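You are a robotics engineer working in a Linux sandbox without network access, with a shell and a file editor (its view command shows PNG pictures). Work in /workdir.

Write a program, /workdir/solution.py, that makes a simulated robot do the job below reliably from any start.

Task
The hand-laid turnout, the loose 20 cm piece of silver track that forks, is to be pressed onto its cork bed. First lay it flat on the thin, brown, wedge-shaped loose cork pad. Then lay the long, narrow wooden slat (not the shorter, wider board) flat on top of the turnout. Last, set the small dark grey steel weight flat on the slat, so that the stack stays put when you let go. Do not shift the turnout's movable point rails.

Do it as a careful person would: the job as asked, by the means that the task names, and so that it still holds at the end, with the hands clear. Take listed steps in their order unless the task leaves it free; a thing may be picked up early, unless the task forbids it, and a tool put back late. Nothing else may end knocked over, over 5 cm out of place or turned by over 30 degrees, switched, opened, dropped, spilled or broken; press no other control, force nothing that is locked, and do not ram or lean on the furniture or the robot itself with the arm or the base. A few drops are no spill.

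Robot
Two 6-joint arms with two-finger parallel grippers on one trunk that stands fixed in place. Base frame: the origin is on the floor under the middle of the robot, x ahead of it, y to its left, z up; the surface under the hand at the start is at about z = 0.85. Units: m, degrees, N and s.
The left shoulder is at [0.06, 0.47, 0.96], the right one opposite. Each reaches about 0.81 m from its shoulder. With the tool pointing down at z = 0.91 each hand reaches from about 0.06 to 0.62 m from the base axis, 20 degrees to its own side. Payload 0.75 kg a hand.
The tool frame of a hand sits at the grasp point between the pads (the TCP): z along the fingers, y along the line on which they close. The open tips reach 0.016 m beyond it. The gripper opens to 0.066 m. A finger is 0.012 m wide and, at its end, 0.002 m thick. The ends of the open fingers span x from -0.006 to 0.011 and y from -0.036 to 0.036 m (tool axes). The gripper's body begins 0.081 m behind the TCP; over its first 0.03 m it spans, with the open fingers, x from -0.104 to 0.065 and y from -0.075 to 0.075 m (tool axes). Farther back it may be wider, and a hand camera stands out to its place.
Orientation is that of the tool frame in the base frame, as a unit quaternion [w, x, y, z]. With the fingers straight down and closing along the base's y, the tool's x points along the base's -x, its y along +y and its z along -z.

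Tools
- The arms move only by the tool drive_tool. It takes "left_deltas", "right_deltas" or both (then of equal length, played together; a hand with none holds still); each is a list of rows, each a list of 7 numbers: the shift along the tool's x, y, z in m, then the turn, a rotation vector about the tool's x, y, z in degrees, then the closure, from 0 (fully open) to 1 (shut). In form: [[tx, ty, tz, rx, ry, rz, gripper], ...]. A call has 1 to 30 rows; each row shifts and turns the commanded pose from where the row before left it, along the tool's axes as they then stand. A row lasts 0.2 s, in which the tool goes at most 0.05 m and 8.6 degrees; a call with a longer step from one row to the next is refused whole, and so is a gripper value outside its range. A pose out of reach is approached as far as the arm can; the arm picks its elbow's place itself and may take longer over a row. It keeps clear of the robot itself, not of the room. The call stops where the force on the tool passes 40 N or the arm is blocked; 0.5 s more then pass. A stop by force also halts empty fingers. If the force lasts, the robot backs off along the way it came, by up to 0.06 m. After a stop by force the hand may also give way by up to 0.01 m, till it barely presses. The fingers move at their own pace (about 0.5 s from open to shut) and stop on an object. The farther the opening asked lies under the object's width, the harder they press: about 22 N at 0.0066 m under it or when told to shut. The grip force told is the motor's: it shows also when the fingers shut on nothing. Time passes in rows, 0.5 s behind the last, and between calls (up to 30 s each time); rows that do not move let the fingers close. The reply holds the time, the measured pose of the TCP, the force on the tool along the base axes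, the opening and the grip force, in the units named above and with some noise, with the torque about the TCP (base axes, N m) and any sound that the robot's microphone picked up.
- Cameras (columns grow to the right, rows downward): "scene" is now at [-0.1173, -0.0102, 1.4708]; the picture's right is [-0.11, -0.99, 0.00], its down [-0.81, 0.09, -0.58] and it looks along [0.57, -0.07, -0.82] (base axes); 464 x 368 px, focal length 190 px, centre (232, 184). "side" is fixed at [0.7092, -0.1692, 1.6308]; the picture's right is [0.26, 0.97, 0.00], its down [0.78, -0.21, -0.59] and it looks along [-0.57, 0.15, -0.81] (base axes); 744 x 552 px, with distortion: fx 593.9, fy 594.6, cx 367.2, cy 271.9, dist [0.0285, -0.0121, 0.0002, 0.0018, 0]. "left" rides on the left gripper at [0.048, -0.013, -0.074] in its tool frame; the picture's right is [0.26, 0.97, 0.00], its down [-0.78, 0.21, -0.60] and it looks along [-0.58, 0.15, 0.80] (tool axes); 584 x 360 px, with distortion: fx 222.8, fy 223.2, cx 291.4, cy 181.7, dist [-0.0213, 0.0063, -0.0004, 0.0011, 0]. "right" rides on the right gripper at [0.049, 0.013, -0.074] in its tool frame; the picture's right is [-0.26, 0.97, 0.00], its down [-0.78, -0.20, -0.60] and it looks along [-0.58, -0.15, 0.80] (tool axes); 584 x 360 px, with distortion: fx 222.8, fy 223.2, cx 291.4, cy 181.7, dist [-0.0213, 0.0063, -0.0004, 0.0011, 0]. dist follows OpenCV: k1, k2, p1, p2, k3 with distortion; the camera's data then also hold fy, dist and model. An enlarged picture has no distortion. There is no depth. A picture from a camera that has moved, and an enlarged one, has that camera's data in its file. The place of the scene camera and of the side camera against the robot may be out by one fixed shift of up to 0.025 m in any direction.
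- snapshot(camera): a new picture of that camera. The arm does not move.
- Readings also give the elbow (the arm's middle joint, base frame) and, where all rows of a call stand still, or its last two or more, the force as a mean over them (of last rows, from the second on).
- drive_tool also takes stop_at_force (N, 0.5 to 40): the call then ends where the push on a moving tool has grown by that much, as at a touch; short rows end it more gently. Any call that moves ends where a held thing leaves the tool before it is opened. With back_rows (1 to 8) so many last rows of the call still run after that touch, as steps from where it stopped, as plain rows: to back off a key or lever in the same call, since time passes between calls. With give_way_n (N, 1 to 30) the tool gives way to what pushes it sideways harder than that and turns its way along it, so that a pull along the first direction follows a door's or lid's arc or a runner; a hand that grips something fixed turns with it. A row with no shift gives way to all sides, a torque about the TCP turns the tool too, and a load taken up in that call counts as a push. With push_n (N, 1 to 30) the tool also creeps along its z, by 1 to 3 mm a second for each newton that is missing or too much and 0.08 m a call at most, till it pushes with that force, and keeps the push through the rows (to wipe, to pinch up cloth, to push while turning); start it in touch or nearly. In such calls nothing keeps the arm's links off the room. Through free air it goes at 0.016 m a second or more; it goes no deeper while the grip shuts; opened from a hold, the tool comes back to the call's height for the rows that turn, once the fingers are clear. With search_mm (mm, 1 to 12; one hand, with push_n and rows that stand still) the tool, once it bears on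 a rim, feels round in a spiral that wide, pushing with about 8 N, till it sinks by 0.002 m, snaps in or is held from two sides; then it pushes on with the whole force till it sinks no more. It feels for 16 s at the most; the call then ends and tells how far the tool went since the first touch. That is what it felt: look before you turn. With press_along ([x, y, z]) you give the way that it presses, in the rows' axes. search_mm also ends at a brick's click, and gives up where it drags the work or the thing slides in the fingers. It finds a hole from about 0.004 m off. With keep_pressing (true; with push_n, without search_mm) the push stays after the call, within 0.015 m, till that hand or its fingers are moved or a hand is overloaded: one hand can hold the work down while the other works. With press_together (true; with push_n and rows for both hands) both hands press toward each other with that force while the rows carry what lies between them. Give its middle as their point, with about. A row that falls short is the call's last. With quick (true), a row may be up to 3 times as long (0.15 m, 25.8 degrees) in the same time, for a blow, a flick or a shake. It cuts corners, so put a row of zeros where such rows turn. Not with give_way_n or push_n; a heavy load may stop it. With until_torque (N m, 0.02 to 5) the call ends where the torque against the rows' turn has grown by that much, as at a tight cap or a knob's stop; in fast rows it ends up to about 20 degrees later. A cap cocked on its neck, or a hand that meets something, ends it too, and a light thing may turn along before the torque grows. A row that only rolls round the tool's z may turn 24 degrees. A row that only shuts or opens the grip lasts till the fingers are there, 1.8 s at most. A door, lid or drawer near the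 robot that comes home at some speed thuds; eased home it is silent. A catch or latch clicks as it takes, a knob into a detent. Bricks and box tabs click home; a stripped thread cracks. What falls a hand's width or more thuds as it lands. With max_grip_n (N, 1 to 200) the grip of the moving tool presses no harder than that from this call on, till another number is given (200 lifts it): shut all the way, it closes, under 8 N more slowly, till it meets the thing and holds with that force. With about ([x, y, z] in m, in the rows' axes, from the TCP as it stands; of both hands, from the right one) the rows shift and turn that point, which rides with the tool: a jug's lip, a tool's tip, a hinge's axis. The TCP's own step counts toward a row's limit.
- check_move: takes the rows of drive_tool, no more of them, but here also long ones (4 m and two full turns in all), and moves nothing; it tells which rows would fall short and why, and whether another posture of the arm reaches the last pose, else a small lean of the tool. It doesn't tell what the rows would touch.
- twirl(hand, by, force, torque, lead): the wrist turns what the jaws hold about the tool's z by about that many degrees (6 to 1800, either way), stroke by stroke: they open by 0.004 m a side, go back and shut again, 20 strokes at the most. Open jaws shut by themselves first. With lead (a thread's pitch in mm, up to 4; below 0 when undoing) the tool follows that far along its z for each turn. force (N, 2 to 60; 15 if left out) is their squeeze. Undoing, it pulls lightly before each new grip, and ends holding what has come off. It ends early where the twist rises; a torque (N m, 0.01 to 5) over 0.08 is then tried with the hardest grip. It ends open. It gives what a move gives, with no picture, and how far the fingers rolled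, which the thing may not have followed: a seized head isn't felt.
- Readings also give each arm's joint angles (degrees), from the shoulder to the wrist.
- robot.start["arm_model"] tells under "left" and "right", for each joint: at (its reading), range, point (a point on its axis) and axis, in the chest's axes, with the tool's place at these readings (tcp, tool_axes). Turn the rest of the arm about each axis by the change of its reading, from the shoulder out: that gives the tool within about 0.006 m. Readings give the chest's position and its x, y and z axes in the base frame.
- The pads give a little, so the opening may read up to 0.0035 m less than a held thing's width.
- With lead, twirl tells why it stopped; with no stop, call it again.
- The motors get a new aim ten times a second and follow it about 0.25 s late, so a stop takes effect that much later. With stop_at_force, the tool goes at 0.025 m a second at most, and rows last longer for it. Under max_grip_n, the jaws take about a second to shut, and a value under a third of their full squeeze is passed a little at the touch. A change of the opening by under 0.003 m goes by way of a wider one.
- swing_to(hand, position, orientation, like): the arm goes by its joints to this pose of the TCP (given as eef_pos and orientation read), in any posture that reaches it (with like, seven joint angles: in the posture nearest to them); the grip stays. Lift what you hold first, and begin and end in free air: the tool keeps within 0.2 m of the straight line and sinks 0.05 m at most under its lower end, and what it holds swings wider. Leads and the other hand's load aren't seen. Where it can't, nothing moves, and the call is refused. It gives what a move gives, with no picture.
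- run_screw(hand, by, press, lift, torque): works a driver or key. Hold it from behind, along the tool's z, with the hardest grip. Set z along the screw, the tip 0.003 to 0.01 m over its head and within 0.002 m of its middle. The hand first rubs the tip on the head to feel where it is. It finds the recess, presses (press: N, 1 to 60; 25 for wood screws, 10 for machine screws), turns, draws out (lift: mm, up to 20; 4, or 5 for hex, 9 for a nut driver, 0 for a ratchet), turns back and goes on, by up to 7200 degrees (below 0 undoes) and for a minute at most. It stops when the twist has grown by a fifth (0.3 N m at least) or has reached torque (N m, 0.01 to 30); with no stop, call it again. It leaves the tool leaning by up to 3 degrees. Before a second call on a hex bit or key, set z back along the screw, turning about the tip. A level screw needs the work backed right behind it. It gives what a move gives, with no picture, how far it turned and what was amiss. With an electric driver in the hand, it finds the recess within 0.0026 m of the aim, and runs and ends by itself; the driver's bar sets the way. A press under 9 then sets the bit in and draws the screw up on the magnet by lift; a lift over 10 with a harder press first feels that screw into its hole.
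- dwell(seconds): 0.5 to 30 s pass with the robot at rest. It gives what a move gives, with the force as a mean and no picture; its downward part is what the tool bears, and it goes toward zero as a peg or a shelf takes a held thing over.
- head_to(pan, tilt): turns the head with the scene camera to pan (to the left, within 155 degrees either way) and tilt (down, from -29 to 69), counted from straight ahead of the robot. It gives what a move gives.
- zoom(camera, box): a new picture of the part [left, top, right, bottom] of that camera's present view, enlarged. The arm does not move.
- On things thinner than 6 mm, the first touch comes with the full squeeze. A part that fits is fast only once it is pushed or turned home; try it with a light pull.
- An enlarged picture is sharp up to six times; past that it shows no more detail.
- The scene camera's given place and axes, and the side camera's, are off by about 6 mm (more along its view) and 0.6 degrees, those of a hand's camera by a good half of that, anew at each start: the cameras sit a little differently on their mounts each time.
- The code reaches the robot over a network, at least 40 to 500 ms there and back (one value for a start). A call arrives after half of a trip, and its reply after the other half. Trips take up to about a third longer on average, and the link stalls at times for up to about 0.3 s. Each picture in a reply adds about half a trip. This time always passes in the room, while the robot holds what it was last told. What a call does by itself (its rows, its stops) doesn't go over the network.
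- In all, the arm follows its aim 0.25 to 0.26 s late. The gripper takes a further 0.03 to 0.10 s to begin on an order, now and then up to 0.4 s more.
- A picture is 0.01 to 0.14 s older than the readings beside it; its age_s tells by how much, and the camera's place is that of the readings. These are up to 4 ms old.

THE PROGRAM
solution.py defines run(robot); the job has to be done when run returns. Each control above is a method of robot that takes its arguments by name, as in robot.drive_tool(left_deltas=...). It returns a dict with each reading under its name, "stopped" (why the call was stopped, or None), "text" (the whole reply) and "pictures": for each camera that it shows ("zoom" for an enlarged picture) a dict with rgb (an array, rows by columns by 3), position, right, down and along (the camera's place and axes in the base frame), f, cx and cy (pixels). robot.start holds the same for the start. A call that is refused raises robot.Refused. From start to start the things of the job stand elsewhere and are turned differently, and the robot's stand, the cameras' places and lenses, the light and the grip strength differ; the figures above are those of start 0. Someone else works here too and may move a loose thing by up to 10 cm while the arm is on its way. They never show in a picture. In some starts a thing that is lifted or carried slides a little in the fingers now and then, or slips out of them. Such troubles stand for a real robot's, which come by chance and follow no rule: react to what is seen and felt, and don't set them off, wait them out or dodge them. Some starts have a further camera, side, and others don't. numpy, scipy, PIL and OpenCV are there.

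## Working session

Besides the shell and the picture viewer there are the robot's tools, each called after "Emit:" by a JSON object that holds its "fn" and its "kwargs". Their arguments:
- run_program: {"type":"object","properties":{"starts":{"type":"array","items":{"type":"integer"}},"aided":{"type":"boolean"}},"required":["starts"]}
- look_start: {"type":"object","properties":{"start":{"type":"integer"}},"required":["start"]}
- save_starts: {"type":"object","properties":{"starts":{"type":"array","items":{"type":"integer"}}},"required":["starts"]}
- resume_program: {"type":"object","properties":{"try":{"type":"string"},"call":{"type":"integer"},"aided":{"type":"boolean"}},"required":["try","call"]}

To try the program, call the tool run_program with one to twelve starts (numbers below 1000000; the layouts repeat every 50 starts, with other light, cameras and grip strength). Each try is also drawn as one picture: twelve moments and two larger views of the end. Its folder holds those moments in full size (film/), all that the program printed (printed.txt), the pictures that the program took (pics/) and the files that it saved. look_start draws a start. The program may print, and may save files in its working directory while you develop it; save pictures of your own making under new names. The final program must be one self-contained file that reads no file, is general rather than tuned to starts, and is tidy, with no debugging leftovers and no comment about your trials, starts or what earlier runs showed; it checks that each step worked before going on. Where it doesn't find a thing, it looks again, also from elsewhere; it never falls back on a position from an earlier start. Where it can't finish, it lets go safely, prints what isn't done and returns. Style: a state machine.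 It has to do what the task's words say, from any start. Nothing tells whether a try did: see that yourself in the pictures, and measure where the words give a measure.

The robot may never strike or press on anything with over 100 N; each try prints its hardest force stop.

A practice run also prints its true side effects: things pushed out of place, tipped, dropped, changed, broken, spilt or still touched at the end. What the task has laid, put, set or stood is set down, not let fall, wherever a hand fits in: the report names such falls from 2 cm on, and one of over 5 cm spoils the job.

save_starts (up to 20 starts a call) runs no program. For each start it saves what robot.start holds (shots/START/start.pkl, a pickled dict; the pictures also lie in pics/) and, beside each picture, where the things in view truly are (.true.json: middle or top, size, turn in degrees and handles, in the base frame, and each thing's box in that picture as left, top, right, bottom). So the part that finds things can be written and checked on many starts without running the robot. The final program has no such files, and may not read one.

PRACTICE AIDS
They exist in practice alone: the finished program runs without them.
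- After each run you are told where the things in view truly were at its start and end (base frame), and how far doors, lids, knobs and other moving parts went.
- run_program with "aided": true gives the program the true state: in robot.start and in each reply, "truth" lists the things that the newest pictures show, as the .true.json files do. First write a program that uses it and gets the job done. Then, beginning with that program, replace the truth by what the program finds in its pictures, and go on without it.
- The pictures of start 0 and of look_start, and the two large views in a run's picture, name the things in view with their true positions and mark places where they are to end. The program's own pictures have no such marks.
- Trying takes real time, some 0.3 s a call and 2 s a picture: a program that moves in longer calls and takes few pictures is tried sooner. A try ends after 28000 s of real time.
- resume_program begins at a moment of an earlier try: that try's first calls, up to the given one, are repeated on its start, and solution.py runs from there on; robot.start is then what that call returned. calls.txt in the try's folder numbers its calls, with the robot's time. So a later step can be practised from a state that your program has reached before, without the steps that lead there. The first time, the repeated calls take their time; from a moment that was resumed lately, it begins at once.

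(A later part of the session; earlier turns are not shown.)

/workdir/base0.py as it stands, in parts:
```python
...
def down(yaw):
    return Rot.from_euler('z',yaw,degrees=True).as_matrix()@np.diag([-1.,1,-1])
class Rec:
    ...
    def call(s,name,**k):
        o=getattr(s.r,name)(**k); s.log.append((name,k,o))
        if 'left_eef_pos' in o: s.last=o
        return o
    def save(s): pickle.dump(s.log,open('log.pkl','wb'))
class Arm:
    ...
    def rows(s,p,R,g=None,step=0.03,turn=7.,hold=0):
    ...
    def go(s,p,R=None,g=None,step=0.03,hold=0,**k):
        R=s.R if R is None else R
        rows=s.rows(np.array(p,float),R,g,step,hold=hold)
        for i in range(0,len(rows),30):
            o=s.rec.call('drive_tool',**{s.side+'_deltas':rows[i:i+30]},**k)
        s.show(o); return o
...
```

Emit:
{"fn": "run_program", "kwargs": {"starts": [0], "aided": true}}

```text
start 0: the program ran to its end; ended at 21 s after 24 calls; force stops 0; side effects: none; picture: runs/003_start0/film.png
truly, at the start (base frame, m): hand-laid turnout middle [0.309, -0.06, 0.851], turned -90.0 degrees; cork turnout pad middle [0.403, -0.261, 0.851], turned -115.0 degrees; wooden slat middle [0.411, 0.111, 0.852], turned -118.0 degrees; steel gluing weight middle [0.227, 0.066, 0.86], turned -136.0 degrees; point blades middle [0.276, -0.052, 0.852], turned to 0.0 degrees (shut 0.0, open 1.0); sanding block middle [0.485, 0.275, 0.865], turned -86.0 degrees; tie stub middle [0.535, 0.074, 0.851], turned -40.0 degrees; glue spreader middle [0.56, 0.08, 0.852], turned -90.0 degrees; scrap of sandpaper middle [0.57, 0.026, 0.852]; track cleaning block middle [0.565, 0.28, 0.859], turned -82.0 degrees; needle file middle [0.579, -0.089, 0.851], turned -55.0 degrees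; basswood tie board middle [0.472, -0.38, 0.851], turned -90.0 degrees; spool of solder middle [0.548, 0.38, 0.866], turned -90.0 degrees; nippers handle middle [0.674, 0.12, 0.857], turned to -0.0 degrees (shut 0.0, open 56.0); yellow foam shim middle [0.671, -0.041, 0.851], turned -90.0 degrees; offcut of ties middle [0.515, 0.46, 0.851], turned -75.0 degrees
truly, at the end (base frame, m): hand-laid turnout middle [0.309, -0.06, 0.851], turned -90.0 degrees; cork turnout pad middle [0.403, -0.261, 0.851], turned -115.0 degrees; wooden slat middle [0.411, 0.111, 0.852], turned -118.0 degrees; steel gluing weight middle [0.227, 0.066, 0.86], turned -136.0 degrees; point blades middle [0.276, -0.052, 0.852], turned to 0.0 degrees (shut 0.0, open 1.0); needle file middle [0.579, -0.089, 0.851], turned -55.0 degrees; tie stub middle [0.535, 0.074, 0.851], turned -40.0 degrees; scrap of sandpaper middle [0.57, 0.026, 0.852]; glue spreader middle [0.56, 0.08, 0.852], turned -90.0 degrees; pencil middle [0.465, 0.5, 0.854], turned -87.0 degrees; offcut of ties middle [0.515, 0.46, 0.851], turned -75.0 degrees; white styrene chip middle [0.662, -0.053, 0.851], turned -90.0 degrees; sanding block middle [0.485, 0.275, 0.865], turned -86.0 degrees; yellow foam shim middle [0.671, -0.041, 0.851], turned -90.0 degrees; spool of solder middle [0.548, 0.38, 0.866], turned -90.0 degrees; basswood tie board middle [0.472, -0.38, 0.851], turned -90.0 degrees
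truly, parts that move: point blades turns from 0 (shut) to 1 (open) degrees: 0 at the start, 0 to 0 on the way, 0 at the end; nippers handle turns from 0 (shut) to 56 (open) degrees: -0 at the start, -0 to -0 on the way, -0 at the end; throw bar slides from 0 (shut) to 2 (open) mm: 0 at the start, 0 to 0 on the way, 0 at the end
ort by 0.2 m and 0.0 degrees; no clear posture reaches the last pose from here)', 'truth': [{'name': 'hand-laid turnout', 'centre': [0.309, -0.06, 0.851], 'size': [0.037, 0.003, 0.202], 'yaw': -90.0, 'tilt': 90, 'foot_top_z': [0.85, 0.853]}, {'name': 'cork turnout pad', 'centre': [0.403, -0.261, 0.851], 'size': [0.12, 0.044, 0.003], 'yaw': -115.0, 'tilt': 0, 'foot_top_z': [0.85, 0.853]}, {'name': 'wooden slat', 'centre': [0.411, 0.111, 0.852], 'size': [0.168, 0.032, 0.004], 'yaw': -118.0, 'tilt': 0, 'foot_top_z': [0.85, 0.854]}, {'name': 'steel gluing weight', 'centre': [0.227, 0.066, 0.86], 'size': [0.05, 0.025, 0.02], 'yaw': -136.0, 'tilt': 0, 'foot_top_z': [0.85, 0.87]}, {'name': 'point blades', 'centre': [0.276, -0.052, 0.852], 'moves': 'turns', 'axis': [0.0, 0.0, -1.0], 'pivot': [0.31, -0.053, 0.852], 'now': 0.0, 'shut_open': [0.0, 1.0]}, {'name': 'needle file', 'centre': [0.579, -0.089, 0.851], 'size': [0.125, 0.006, 0.003], 'yaw': -55.0, 'tilt': 0, 'foot_top_z': [0.85, 0.853]}, {'name': 'tie stub', 'centre': [0.535, 0.074, 0.851], 'size': [0.005, 0.007, 0.001], 'yaw': -40.0, 'tilt': 0, 'foot_top_z': [0.85, 0.851]}, {'name': 'scrap of sandpaper', 'centre': [0.57, 0.026, 0.852], 'corners': [[0.605, 0.001, 0.85], [0.599, 0.061, 0.851], [0.538, 0.047, 0.855], [0.541, -0.005, 0.851]], 'top_z': 0.855}, {'name': 'glue spreader', 'centre': [0.56, 0.08, 0.852], 'size': [0.136, 0.077, 0.004], 'yaw': -90.0, 'tilt': 0, 'foot_top_z': [0.85, 0.854]}, {'name':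 'pencil', 'centre': [0.465, 0.5, 0.854], 'size': [0.172, 0.008, 0.008], 'yaw': -87.0, 'tilt': 0, 'foot_top_z': [0.85, 0.858]}, {'name': 'offcut of ties', 'centre': [0.515, 0.46, 0.851], 'size': [0.018, 0.016, 0.001], 'yaw': -75.0, 'tilt': 0, 'foot_top_z': [0.85, 0.851]}, {'name': 'white styrene chip', 'centre': [0.662, -0.053, 0.851], 'size': [0.012, 0.011, 0.002], 'yaw': -90.0, 'tilt': 0, 'foot_top_z': [0.85, 0.851]}, {'name': 'sanding block', 'centre': [0.485, 0.275, 0.865], 'size': [0.11, 0.062, 0.03], 'yaw': -86.0, 'tilt': 0, 'foot_top_z': [0.85, 0.88]}, {'name': 'yellow foam shim', 'centre': [0.671, -0.041, 0.851], 'size': [0.01, 0.019, 0.002], 'yaw': -90.0, 'tilt': 0, 'foot_top_z': [0.85, 0.852]}, {'name': 'spool of solder', 'centre': [0.548, 0.38, 0.866], 'size': [0.072, 0.056, 0.032], 'yaw': -90.0, 'tilt': 0, 'foot_top_z': [0.85, 0.882]}, {'name': 'basswood tie board', 'centre': [0.472, -0.38, 0.851], 'size': [0.1, 0.04, 0.003], 'yaw': -90.0, 'tilt': 0, 'foot_top_z': [0.85, 0.853]}], 'pictures': {}}
```

```bash
cd /workdir; ls -R runs/003_start0; cut -c1-700 runs/003_start0/printed.txt; cat runs/003_start0/calls.txt | cut -c1-200
```

```text
runs/003_start0:
calls.txt
film
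film.png
log.pkl
pics
printed.txt
solution.py

runs/003_start0/film:
00_0s.png
01_0s.png
02_6s.png
03_6s.png
04_6s.png
05_6s.png
06_12s.png
07_12s.png
08_18s.png
09_18s.png
10_21s.png
11_21s.png

runs/003_start0/pics:
000_left.json
000_left.png
000_right.json
000_right.png
000_scene.json
000_scene.png
000_side.json
000_side.png
005_scene.json
005_scene.png
006_zoom.json
006_zoom.png
007_zoom.json
007_zoom.png
009_right.json
009_right.png
012_right.json
012_right.png
014_right.json
014_right.png
016_right.json
016_right.png
017_zoom.json
017_zoom.png
024_zoom.json
024_zoom.png
025_zoom.json
025_zoom.png
/workdir/runs/003_start0 ['Refused', 'start']
left t 2.8 cmd [0.3  0.42 1.12] err mm [ 2.2 -0.9 -2.3] rot [-0.34  0.57  0.11] F [11.2, -3.2, 4.5] T [0.01, -0.31, 0.11] w 0.0661 stop None []
t: 2.8
left_eef_pos: [0.3022, 0.4191, 1.1177]
left_orientation: [-0.005, -0.001, 1.0, -0.003]
left_ft_force: [11.2, -3.2, 4.5]
left_torque: [0.01, -0.31, 0.11]
left_gripper_width: 0.0661
left_grasp_force: 0.1
left_joint angles: [11.5, -19.9, 0.0, 99.3, 0.4, 101.0, 11.6]
left_elbow: [0.016, 0.4796, 1.2614]
right_eef_pos: [0.2954, -0.1958, 1.142]
right_orientation: [-0.003, 0.0, 1.0, -0.003]
right_ft_force: [1.1, 1.1, 1.5]
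right_torque: [-0.16, 0.05, 0.01]
right_gripper_width: 0.0657
right_grasp_force: 0.1
right_joint angles: [49.3, 3.1, 0.0, 70.3, 0.0, 107.2, 49.3]
right_elbow: [0.1072, -0.4102, 1.2571]
left joints allow a turn about the tool's z of: [180.0, -160.0]
chest position: [-0.0, 0.0, 0.9599]
chest axes: [[1.0, 0.0, 0.0], [0.0, 1.0, 0.0], [0.0, 0.0, 1.0]]
head pan, tilt: [-6.5, 54.7]
['stopped', 'text', 't', 'left_eef_pos', 'left_orientation', 'left_ft_force', 'left_torque', 'left_gripper_width', 'left_grasp_force', 'left_joint angles', 'left_elbow', 'right_eef_pos', 'right_orientation', 'right_ft_force', 'right_torque', 'right_gripper_width', 'right_grasp_force', 'right_joint angles', 'right_elbow', "left joints allow a turn about the tool's z of", 'chest position', 'chest axes', 'head pan, tilt', 'truth', 'pictures']
right t 5.0 cmd [ 0.3  -0.42  1.12] err mm [ 2.4  1.2 -1.2] rot [0.23 1.03 0.11] F [11.3, 2.9, 10.4] T [0.05, 0.44, 0.0] w 0.0657 stop None []
t: 6.1
left_eef_pos: [0.3015, 0.4203, 1.1175]
left_orientation: [-0.005, -0.002, 1.0, -0.004]
left_ft_force: [8.9, -4.0, 4.5]
left_torque: [0.02, -0.26, 0.05]
left_gripper_width: 0.0661
left_grasp_force: 0.0
left_joint angles: [11.2, -19.9, 0.0, 99.4, 0.5, 101.1, 11.5]
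left_elbow: [0.016, 0.4796, 1.2614]
right_eef_pos: [0.3018, -0.4203, 1.1182]
right_orientation: [-0.009, -0.001, 1.0, 0.002]
right_ft_force: [12.0, 3.4, 10.3]
right_torque: [-0.01, 0.39, -0.02]
right_gripper_width: 0.0657
right_grasp_force: 0.1
right_joint angles: [11.3, -19.5, 0.0, 98.9, 0.4, 101.7, 11.3]
right_elbow: [0.0166, -0.4804, 1.2627]
chest position: [-0.0, 0.0, 0.9599]
chest axes: [[1.0, 0.0, 0.0], [0.0, 1.0, 0.0], [0.0, 0.0, 1.0]]
head pan, tilt: [0.0, 52.0] []
taken ['stopped', 'text', 'taken', 'truth', 'pictures']
2.90 times; it has an f, cx and cy of its own
{'position': array([-0.1128,  0.    ,  1.4752]), 'right': array([ 3.e-04, -1.e+00,  0.e+00]), 'down': array([-7.875e-01, -2.000e-04, -6.163e-01]), 'along': array([ 6.163e-01,  2.000e-04, -7.875e-01]), 'f': 551.3, 'cx': 237.8, 'cy': 181.1, 'age_s': 0.031, 'rgb': (368, 464, 3)}
{'position': array([-0.1128,  0.    ,  1.4752]), 'right': array([ 3.e-04, -1.e+00,  0.e+00]), 'down': array([-7.875e-01, -2.000e-04, -6.163e-01]), 'along': array([ 6.163e-01,  2.000e-04, -7.875e-01]), 'f': 1076.3, 'cx': 130.1, 'cy': 135.9, 'age_s': 0.021, 'rgb': (368, 464, 3)}
right t 9.9 cmd [ 0.33 -0.06  1.05] err mm [-0.3 -2.2  1.5] rot [ 0.11 -0.11  0.11] F [-14.0, -22.3, -11.8] T [0.43, -0.21, 0.08] w 0.0657 stop None []
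right t 11.6 cmd [ 0.33 -0.06  0.98] err mm [-0.1 -0.4 -3.7] rot [-0.57  0.34  0.11] F [10.0, 14.5, 5.8] T [-0.34, 0.31, 0.06] w 0.0657 stop None []
right t 13.1 cmd [ 0.33 -0.06  0.93] err mm [0.3 1.1 6.8] rot [ 0.34 -0.34  0.11] F [3.1, 3.9, 7.1] T [-0.36, 0.31, 0.0] w 0.0657 stop None []
right t 14.5 cmd [ 0.33 -0.06  0.9 ] err mm [0.1 1.1 6.3] rot [ 0.46 -0.46  0.11] F [3.4, 3.7, 6.6] T [-0.36, 0.29, 0.04] w 0.0657 stop None []
{'position': array([ 0.2819, -0.0466,  0.9797]), 'right': array([0.2556, 0.9668, 0.009 ]), 'down': array([ 0.7725, -0.2099,  0.5993]), 'along': array([ 0.5813, -0.1462, -0.8005]), 'f': 395.6, 'cx': 295.0, 'cy': 326.6, 'age_s': 0.047, 'rgb': (359, 584, 3)}
right t 15.6 cmd [ 0.33 -0.06  0.9 ] err mm [0.  1.  5.9] rot [ 0.34 -0.46  0.11] F [1.5, 1.0, 4.7] T [-0.25, 0.25, 0.04] w 0.0657 stop None []
right t 16.6 cmd [ 0.33 -0.06  0.9 ] err mm [0.1 0.7 5.6] rot [ 0.46 -0.34  0.11] F [0.6, -0.4, 4.7] T [-0.25, 0.19, 0.03] w 0.0657 stop None []
right t 17.6 cmd [ 0.33 -0.06  0.9 ] err mm [0.  0.6 5.4] rot [ 0.34 -0.34  0.11] F [0.0, 0.2, 4.7] T [-0.23, 0.23, 0.02] w 0.0657 stop None []
right t 18.6 cmd [ 0.33 -0.06  0.85] err mm [-1.1 -1.3 53.5] rot [-0.23  0.    0.11] F [-7.6, -12.8, -4.9] T [0.41, -0.16, -0.05] w 0.0657 stop stopped in row 2 (right hand): the force on the tool changed by as much as was asked; the commanded pose now lies on the row's line, as far along as the tool got []
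t: 18.6
left_eef_pos: [0.3005, 0.4207, 1.1174]
left_orientation: [-0.005, -0.002, 1.0, -0.004]
left_ft_force: [-2.7, 1.4, -3.3]
left_torque: [-0.06, -0.23, 0.0]
left_gripper_width: 0.0661
left_grasp_force: 0.1
left_joint angles: [11.2, -20.1, 0.0, 99.6, 0.5, 101.2, 11.5]
left_elbow: [0.0144, 0.4776, 1.2632]
right_eef_pos: [0.3289, -0.0613, 0.9035]
right_orientation: [0.0, -0.001, 1.0, -0.002]
right_ft_force: [-7.6, -12.8, -4.9]
right_torque: [0.41, -0.16, -0.05]
right_gripper_width: 0.0657
right_grasp_force: 0.0
right_joint angles: [56.7, 30.3, 0.0, 76.4, -0.1, 73.6, 56.6]
right_elbow: [0.1691, -0.2989, 1.1886]
right joints allow a turn about the tool's z of: [110.0, -230.0]
chest position: [-0.0, 0.0, 0.9599]
chest axes: [[1.0, 0.0, 0.0], [0.0, 1.0, 0.0], [0.0, 0.0, 1.0]]
head pan, tilt: [0.0, 52.0]
stopped in row 2 (right hand): the force on the tool changed by as much as was asked; the commanded pose now lies on the row's line, as far along as the tool got
right t 19.7 cmd [ 0.33 -0.06  0.85] err mm [-1.5 -1.8 55.1] rot [-0.46  0.23  0.11] F [-8.9, -13.3, -2.9] T [0.19, -0.21, 0.0] w 0.0657 stop None []
t: 19.7
left_eef_pos: [0.3005, 0.4207, 1.1175]
left_orientation: [-0.005, -0.002, 1.0, -0.004]
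left_ft_force: [-2.1, 0.8, -1.3]
left_mean force: [-2.2, 0.76, -2.18]
left_torque: [-0.13, -0.22, -0.02]
left_gripper_width: 0.0661
left_grasp_force: 0.1
left_joint angles: [11.2, -20.1, 0.0, 99.6, 0.5, 101.2, 11.5]
left_elbow: [0.0144, 0.4776, 1.2632]
right_eef_pos: [0.3285, -0.0618, 0.9051]
right_orientation: [-0.002, -0.001, 1.0, -0.004]
right_ft_force: [-8.9, -13.3, -2.9]
right_mean force: [-9.13, -13.06, -4.57]
right_torque: [0.19, -0.21, 0.0]
right_gripper_width: 0.0657
right_grasp_force: 0.0
right_joint angles: [56.7, 30.3, 0.0, 76.0, -0.1, 74.3, 56.6]
right_elbow: [0.1691, -0.2989, 1.1886]
right joints allow a turn about the tool's z of: [110.0, -230.0]
chest position: [-0.0, 0.0, 0.9599]
chest axes: [[1.0, 0.0, 0.0], [0.0, 1.0, 0.0], [0.0, 0.0, 1.0]]
head pan, tilt: [0.0, 52.0]
right t 20.9 cmd [ 0.3285 -0.0618  0.9551] err mm [ -0.4   0.5 -17.7] rot [-1.49  1.03  0.11] F [-0.9, -0.9, -8.6] T [0.31, -0.27, 0.04] w 0.0657 stop None []
{'stopped': None, 'text': 'right hand would fall short: row 1 (row 1: the arm is stretched; short by 0.2 m and 0.0 degrees; no clear posture reaches the last pose from here)', 'right hand would fall short': 'row 1 (row 1: the arm is stretched; short by 0.2 m and 0.0 degrees; no clear posture reaches the last pose from here)', 'truth': [{'name': 'hand-laid turnout', 'centre': [0.309, -0.06, 0.851], 'size': [0.037, 0.003, 0.202], 'yaw': -90.0, 'tilt': 90, 'foot_top_z': [0.85, 0.853]}, {'name': 'cork turnout pad', 'centre': [0.403, -0.261, 0.851], 'size': [0.12, 0.044, 0.003], 'yaw': -115.0, 'tilt': 0, 'foot_top_z': [0.85, 0.853]}, {'name': 'wooden slat', 'centre': [0.411, 0.111, 0.852], 'size'
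1 2.8 s drive_tool
2 5.0 s drive_tool
3 6.1 s head_to
4 6.2 s snapshot
5 6.3 s zoom
6 6.3 s zoom
7 9.9 s drive_tool
8 10.0 s snapshot
9 11.6 s drive_tool
10 11.7 s snapshot
11 13.1 s drive_tool
12 13.1 s snapshot
13 14.5 s drive_tool
14 14.5 s snapshot
15 14.6 s zoom
16 15.6 s drive_tool
17 16.6 s drive_tool
18 17.6 s drive_tool
19 18.6 s drive_tool
20 19.7 s drive_tool
21 19.8 s zoom
22 19.9 s zoom
23 20.9 s drive_tool
24 20.9 s check_move
```

View /workdir/runs/003_start0/film.png

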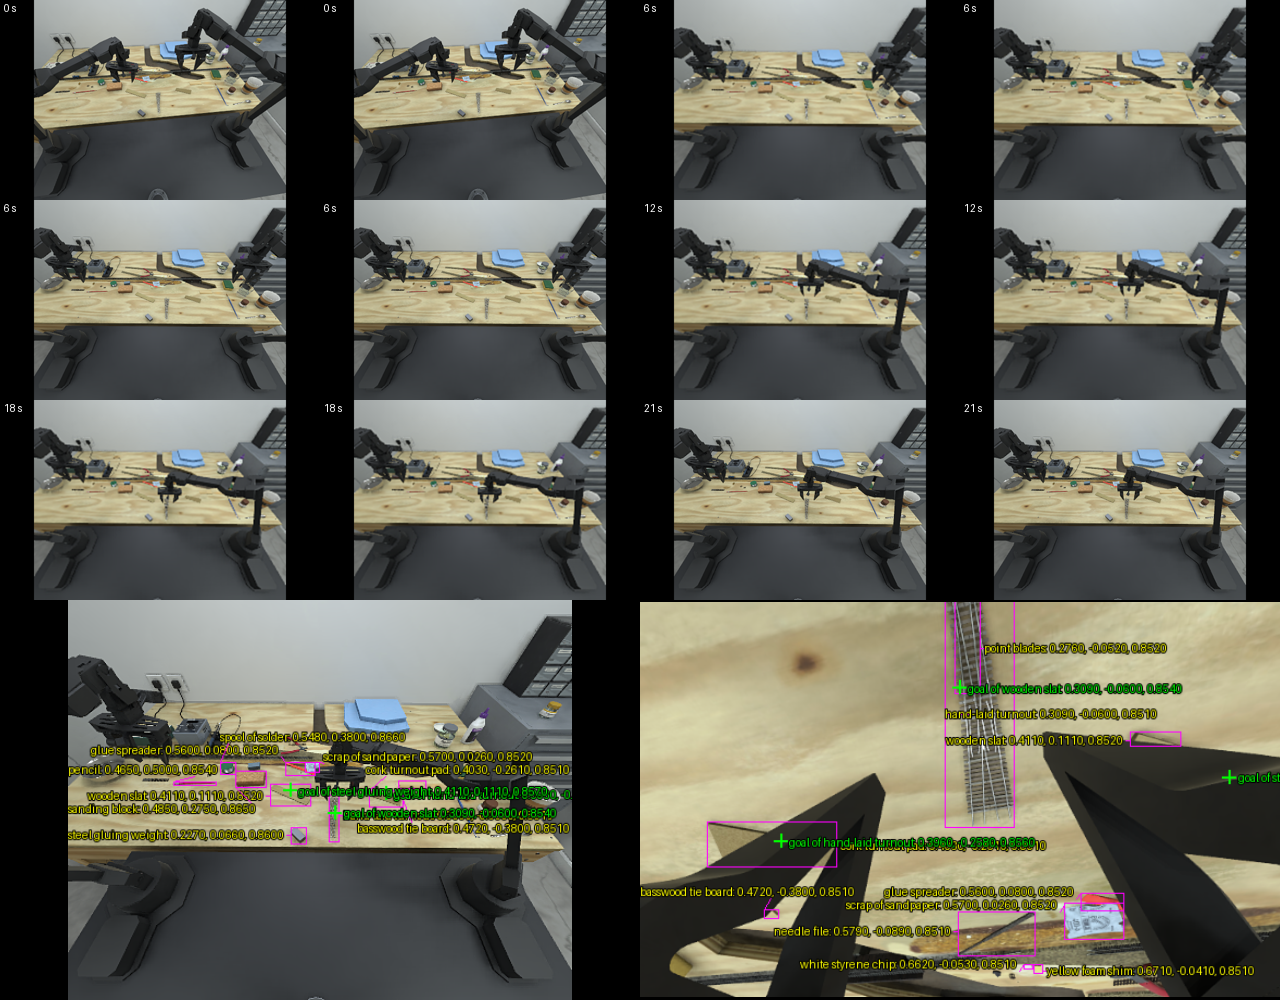

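```bash
cd /workdir; python3 -c "
import cv2,numpy as np
d='runs/003_start0/pics/'
def r(n):
    a=cv2.imread(d+n+'.png'); print(n,a.shape); o=np.zeros((552,744,3),np.uint8); 
    s=min(744/a.shape[1],552/a.shape[0]); a=cv2.resize(a,None,fx=s,fy=s,interpolation=cv2.INTER_CUBIC); o[:a.shape[0],:a.shape[1]]=a[:552,:744]; return o
g=np.vstack([np.hstack([r('006_zoom'),r('007_zoom')]),np.hstack([r('017_zoom'),r('025_zoom')]),np.hstack([r('009_right'),r('016_right')])])
cv2.imwrite('v/a.png',g)"
```

```text
006_zoom (368, 464, 3)
007_zoom (368, 464, 3)
017_zoom (359, 584, 3)
025_zoom (552, 744, 3)
009_right (360, 584, 3)
016_right (360, 584, 3)
```

View /workdir/v/a.png

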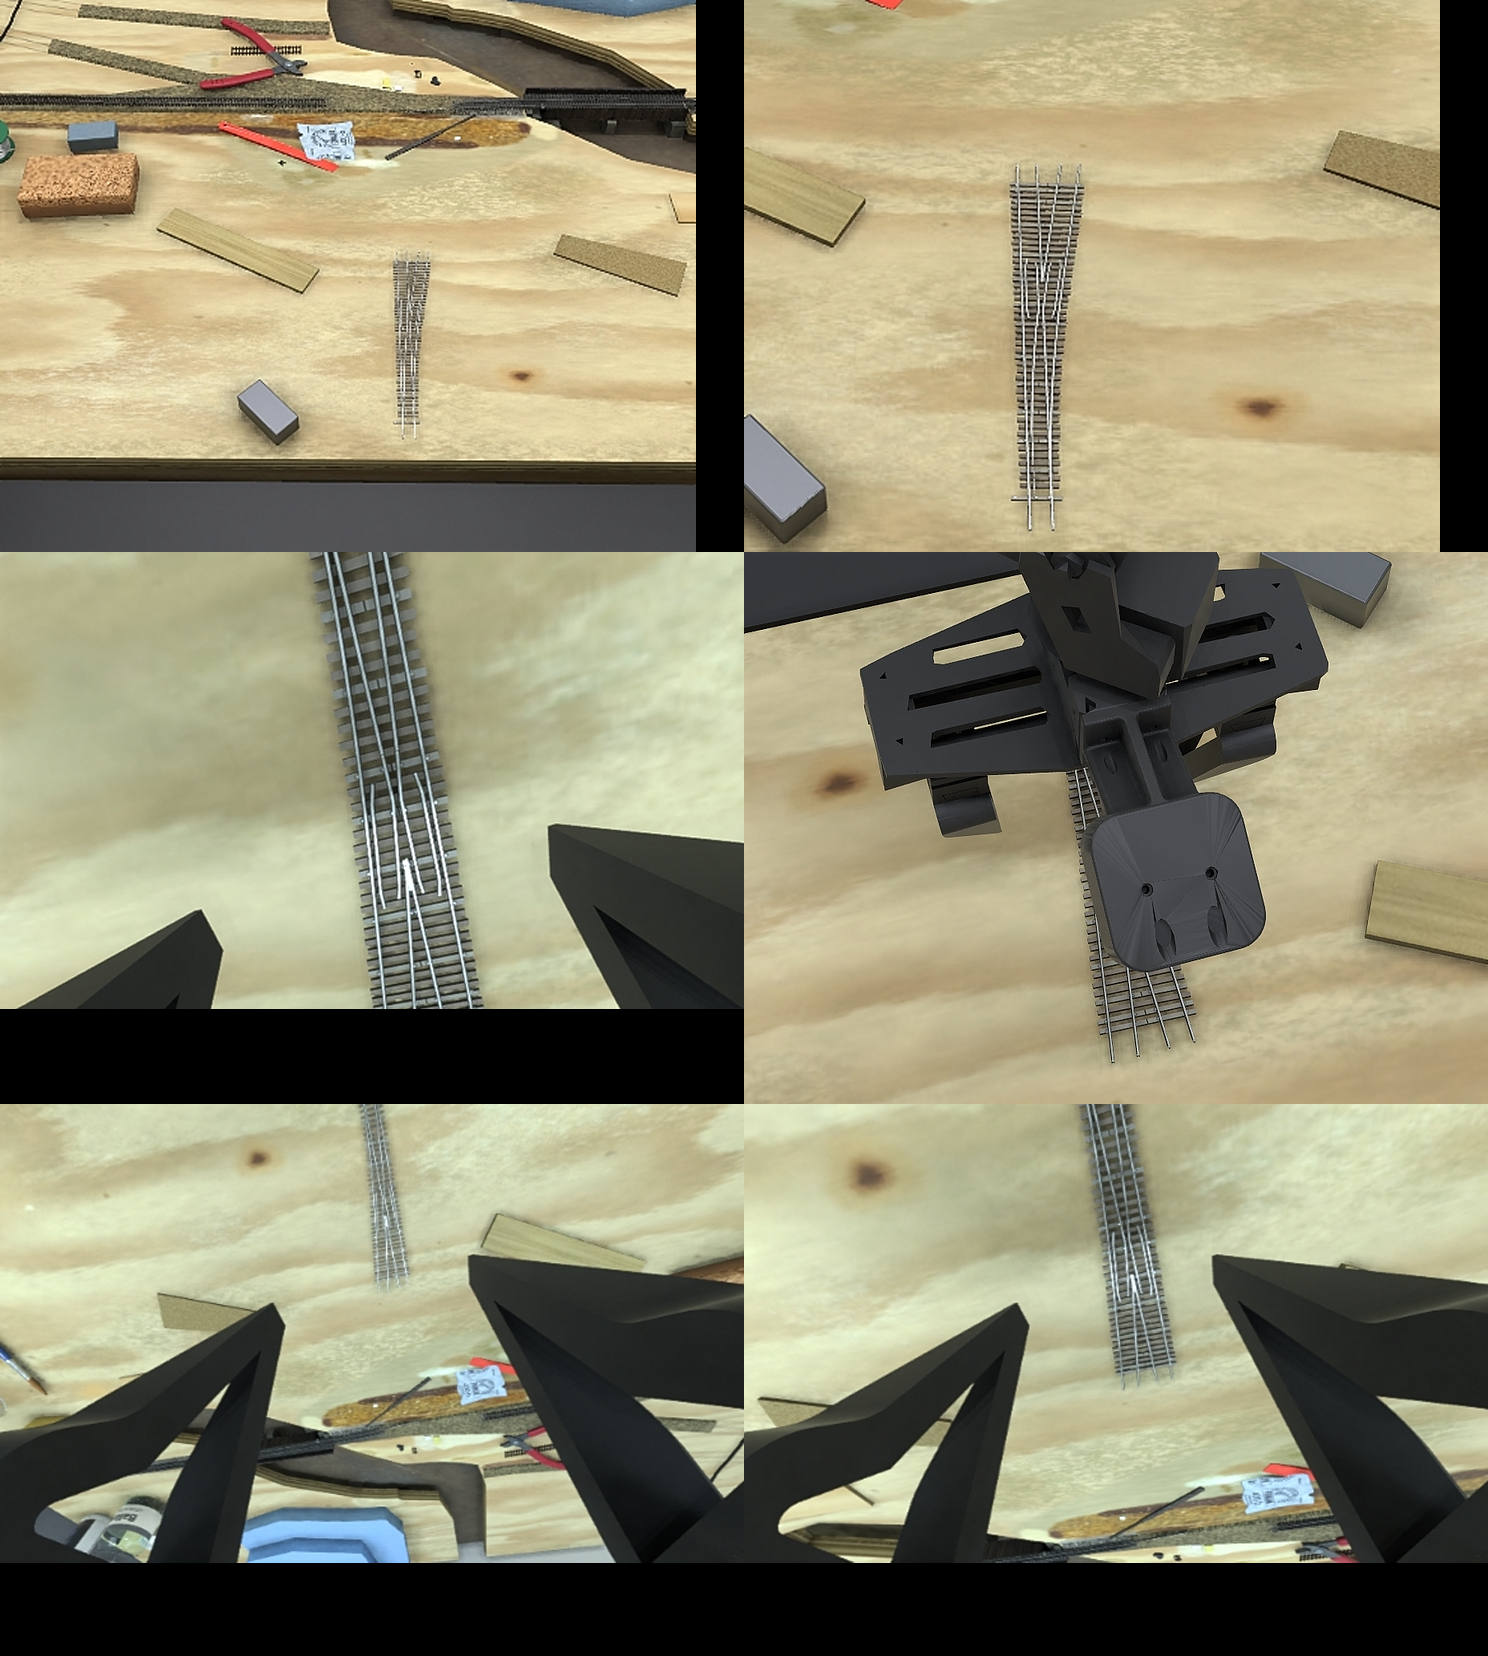

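```bash
cd /workdir; cat base0.py > solution.py; cat >> solution.py <<'E'
def proj(p,X):
    d=np.array(X)-p['position']; z=d@p['along']
    return np.array([p['cx']+p['f']*(d@p['right'])/z,p['cy']+p['f']*(d@p['down'])/z])
def run(robot):
    rec=Rec(robot); L=Arm(rec,'left'); R=Arm(rec,'right')
    try:
        a=L.rows(np.array([0.22,0.47,1.15]),down(0),step=0.04); b=R.rows(np.array([0.22,-0.47,1.15]),down(0),step=0.04)
        n=max(len(a),len(b)); z=[0]*7
        rec.call('drive_tool',left_deltas=a+[z]*(n-len(a)),right_deltas=b+[z]*(n-len(b)))
        rec.call('head_to',pan=0,tilt=52)
        o=rec.call('snapshot',camera='scene'); sc=o['pictures']['scene']
        T={t['name']:t for t in o['truth']}
        def zoom(x,y,k):
            c=proj(sc,[x,y,0.85]); h,w=sc['rgb'].shape[:2]; k=k*190/sc['f']
            return rec.call('zoom',camera='scene',box=[int(v) for v in (c[0]-w/k/2,c[1]-h/k/2,c[0]+w/k/2,c[1]+h/k/2)])
        for y in (0.22,-0.2): zoom(0.37,y,3.9)
        for x in (0.28,0.52):
            for y in (0.27,0,-0.27): zoom(x,y*(1 if x>0.4 else 0.95),5.8)
        c=np.array(T['hand-laid turnout']['centre'])
        for z in (1.0,0.93,0.895):
            R.go([c[0]-0.02,c[1],z],down(0),hold=2); rec.call('snapshot',camera='right')
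        R.go([c[0]-0.02,c[1],0.93],down(0))
        p=np.array([c[0]-0.08,c[1]-0.09,0.92])
        R.go(p,g=0.55)
        R.go([p[0],p[1],0.885],hold=2); rec.call('snapshot',camera='right')
        for z in np.arange(0.872,0.840,-0.004):
            R.go([p[0],p[1],z],hold=2); rec.call('snapshot',camera='right')
        for z in np.arange(0.85,0.88,0.005):
            R.go([p[0],p[1],z],hold=2); rec.call('snapshot',camera='right')
        R.go([p[0],p[1],0.95])
        c=np.array(T['cork turnout pad']['centre']); yaw=T['cork turnout pad']['yaw']; yaw=(yaw+90)%180-90
        for z in (0.95,0.895):
            R.go([c[0],c[1],z],down(yaw),g=0.6,hold=2); rec.call('snapshot',camera='right')
        R.go([c[0],c[1],1.0]); R.go([0.22,-0.47,1.15],down(0))
        for n in ('wooden slat','steel gluing weight'):
            c=np.array(T[n]['centre']); yaw=T[n]['yaw']; yaw=(yaw+90)%180-90
            for z in (1.0,0.94,0.905):
                L.go([c[0],c[1],z],down(yaw),g=0.25,hold=2); rec.call('snapshot',camera='left')
            L.go([c[0],c[1],1.0])
    finally:
        rec.save()
E
```

```text
(no output)
```

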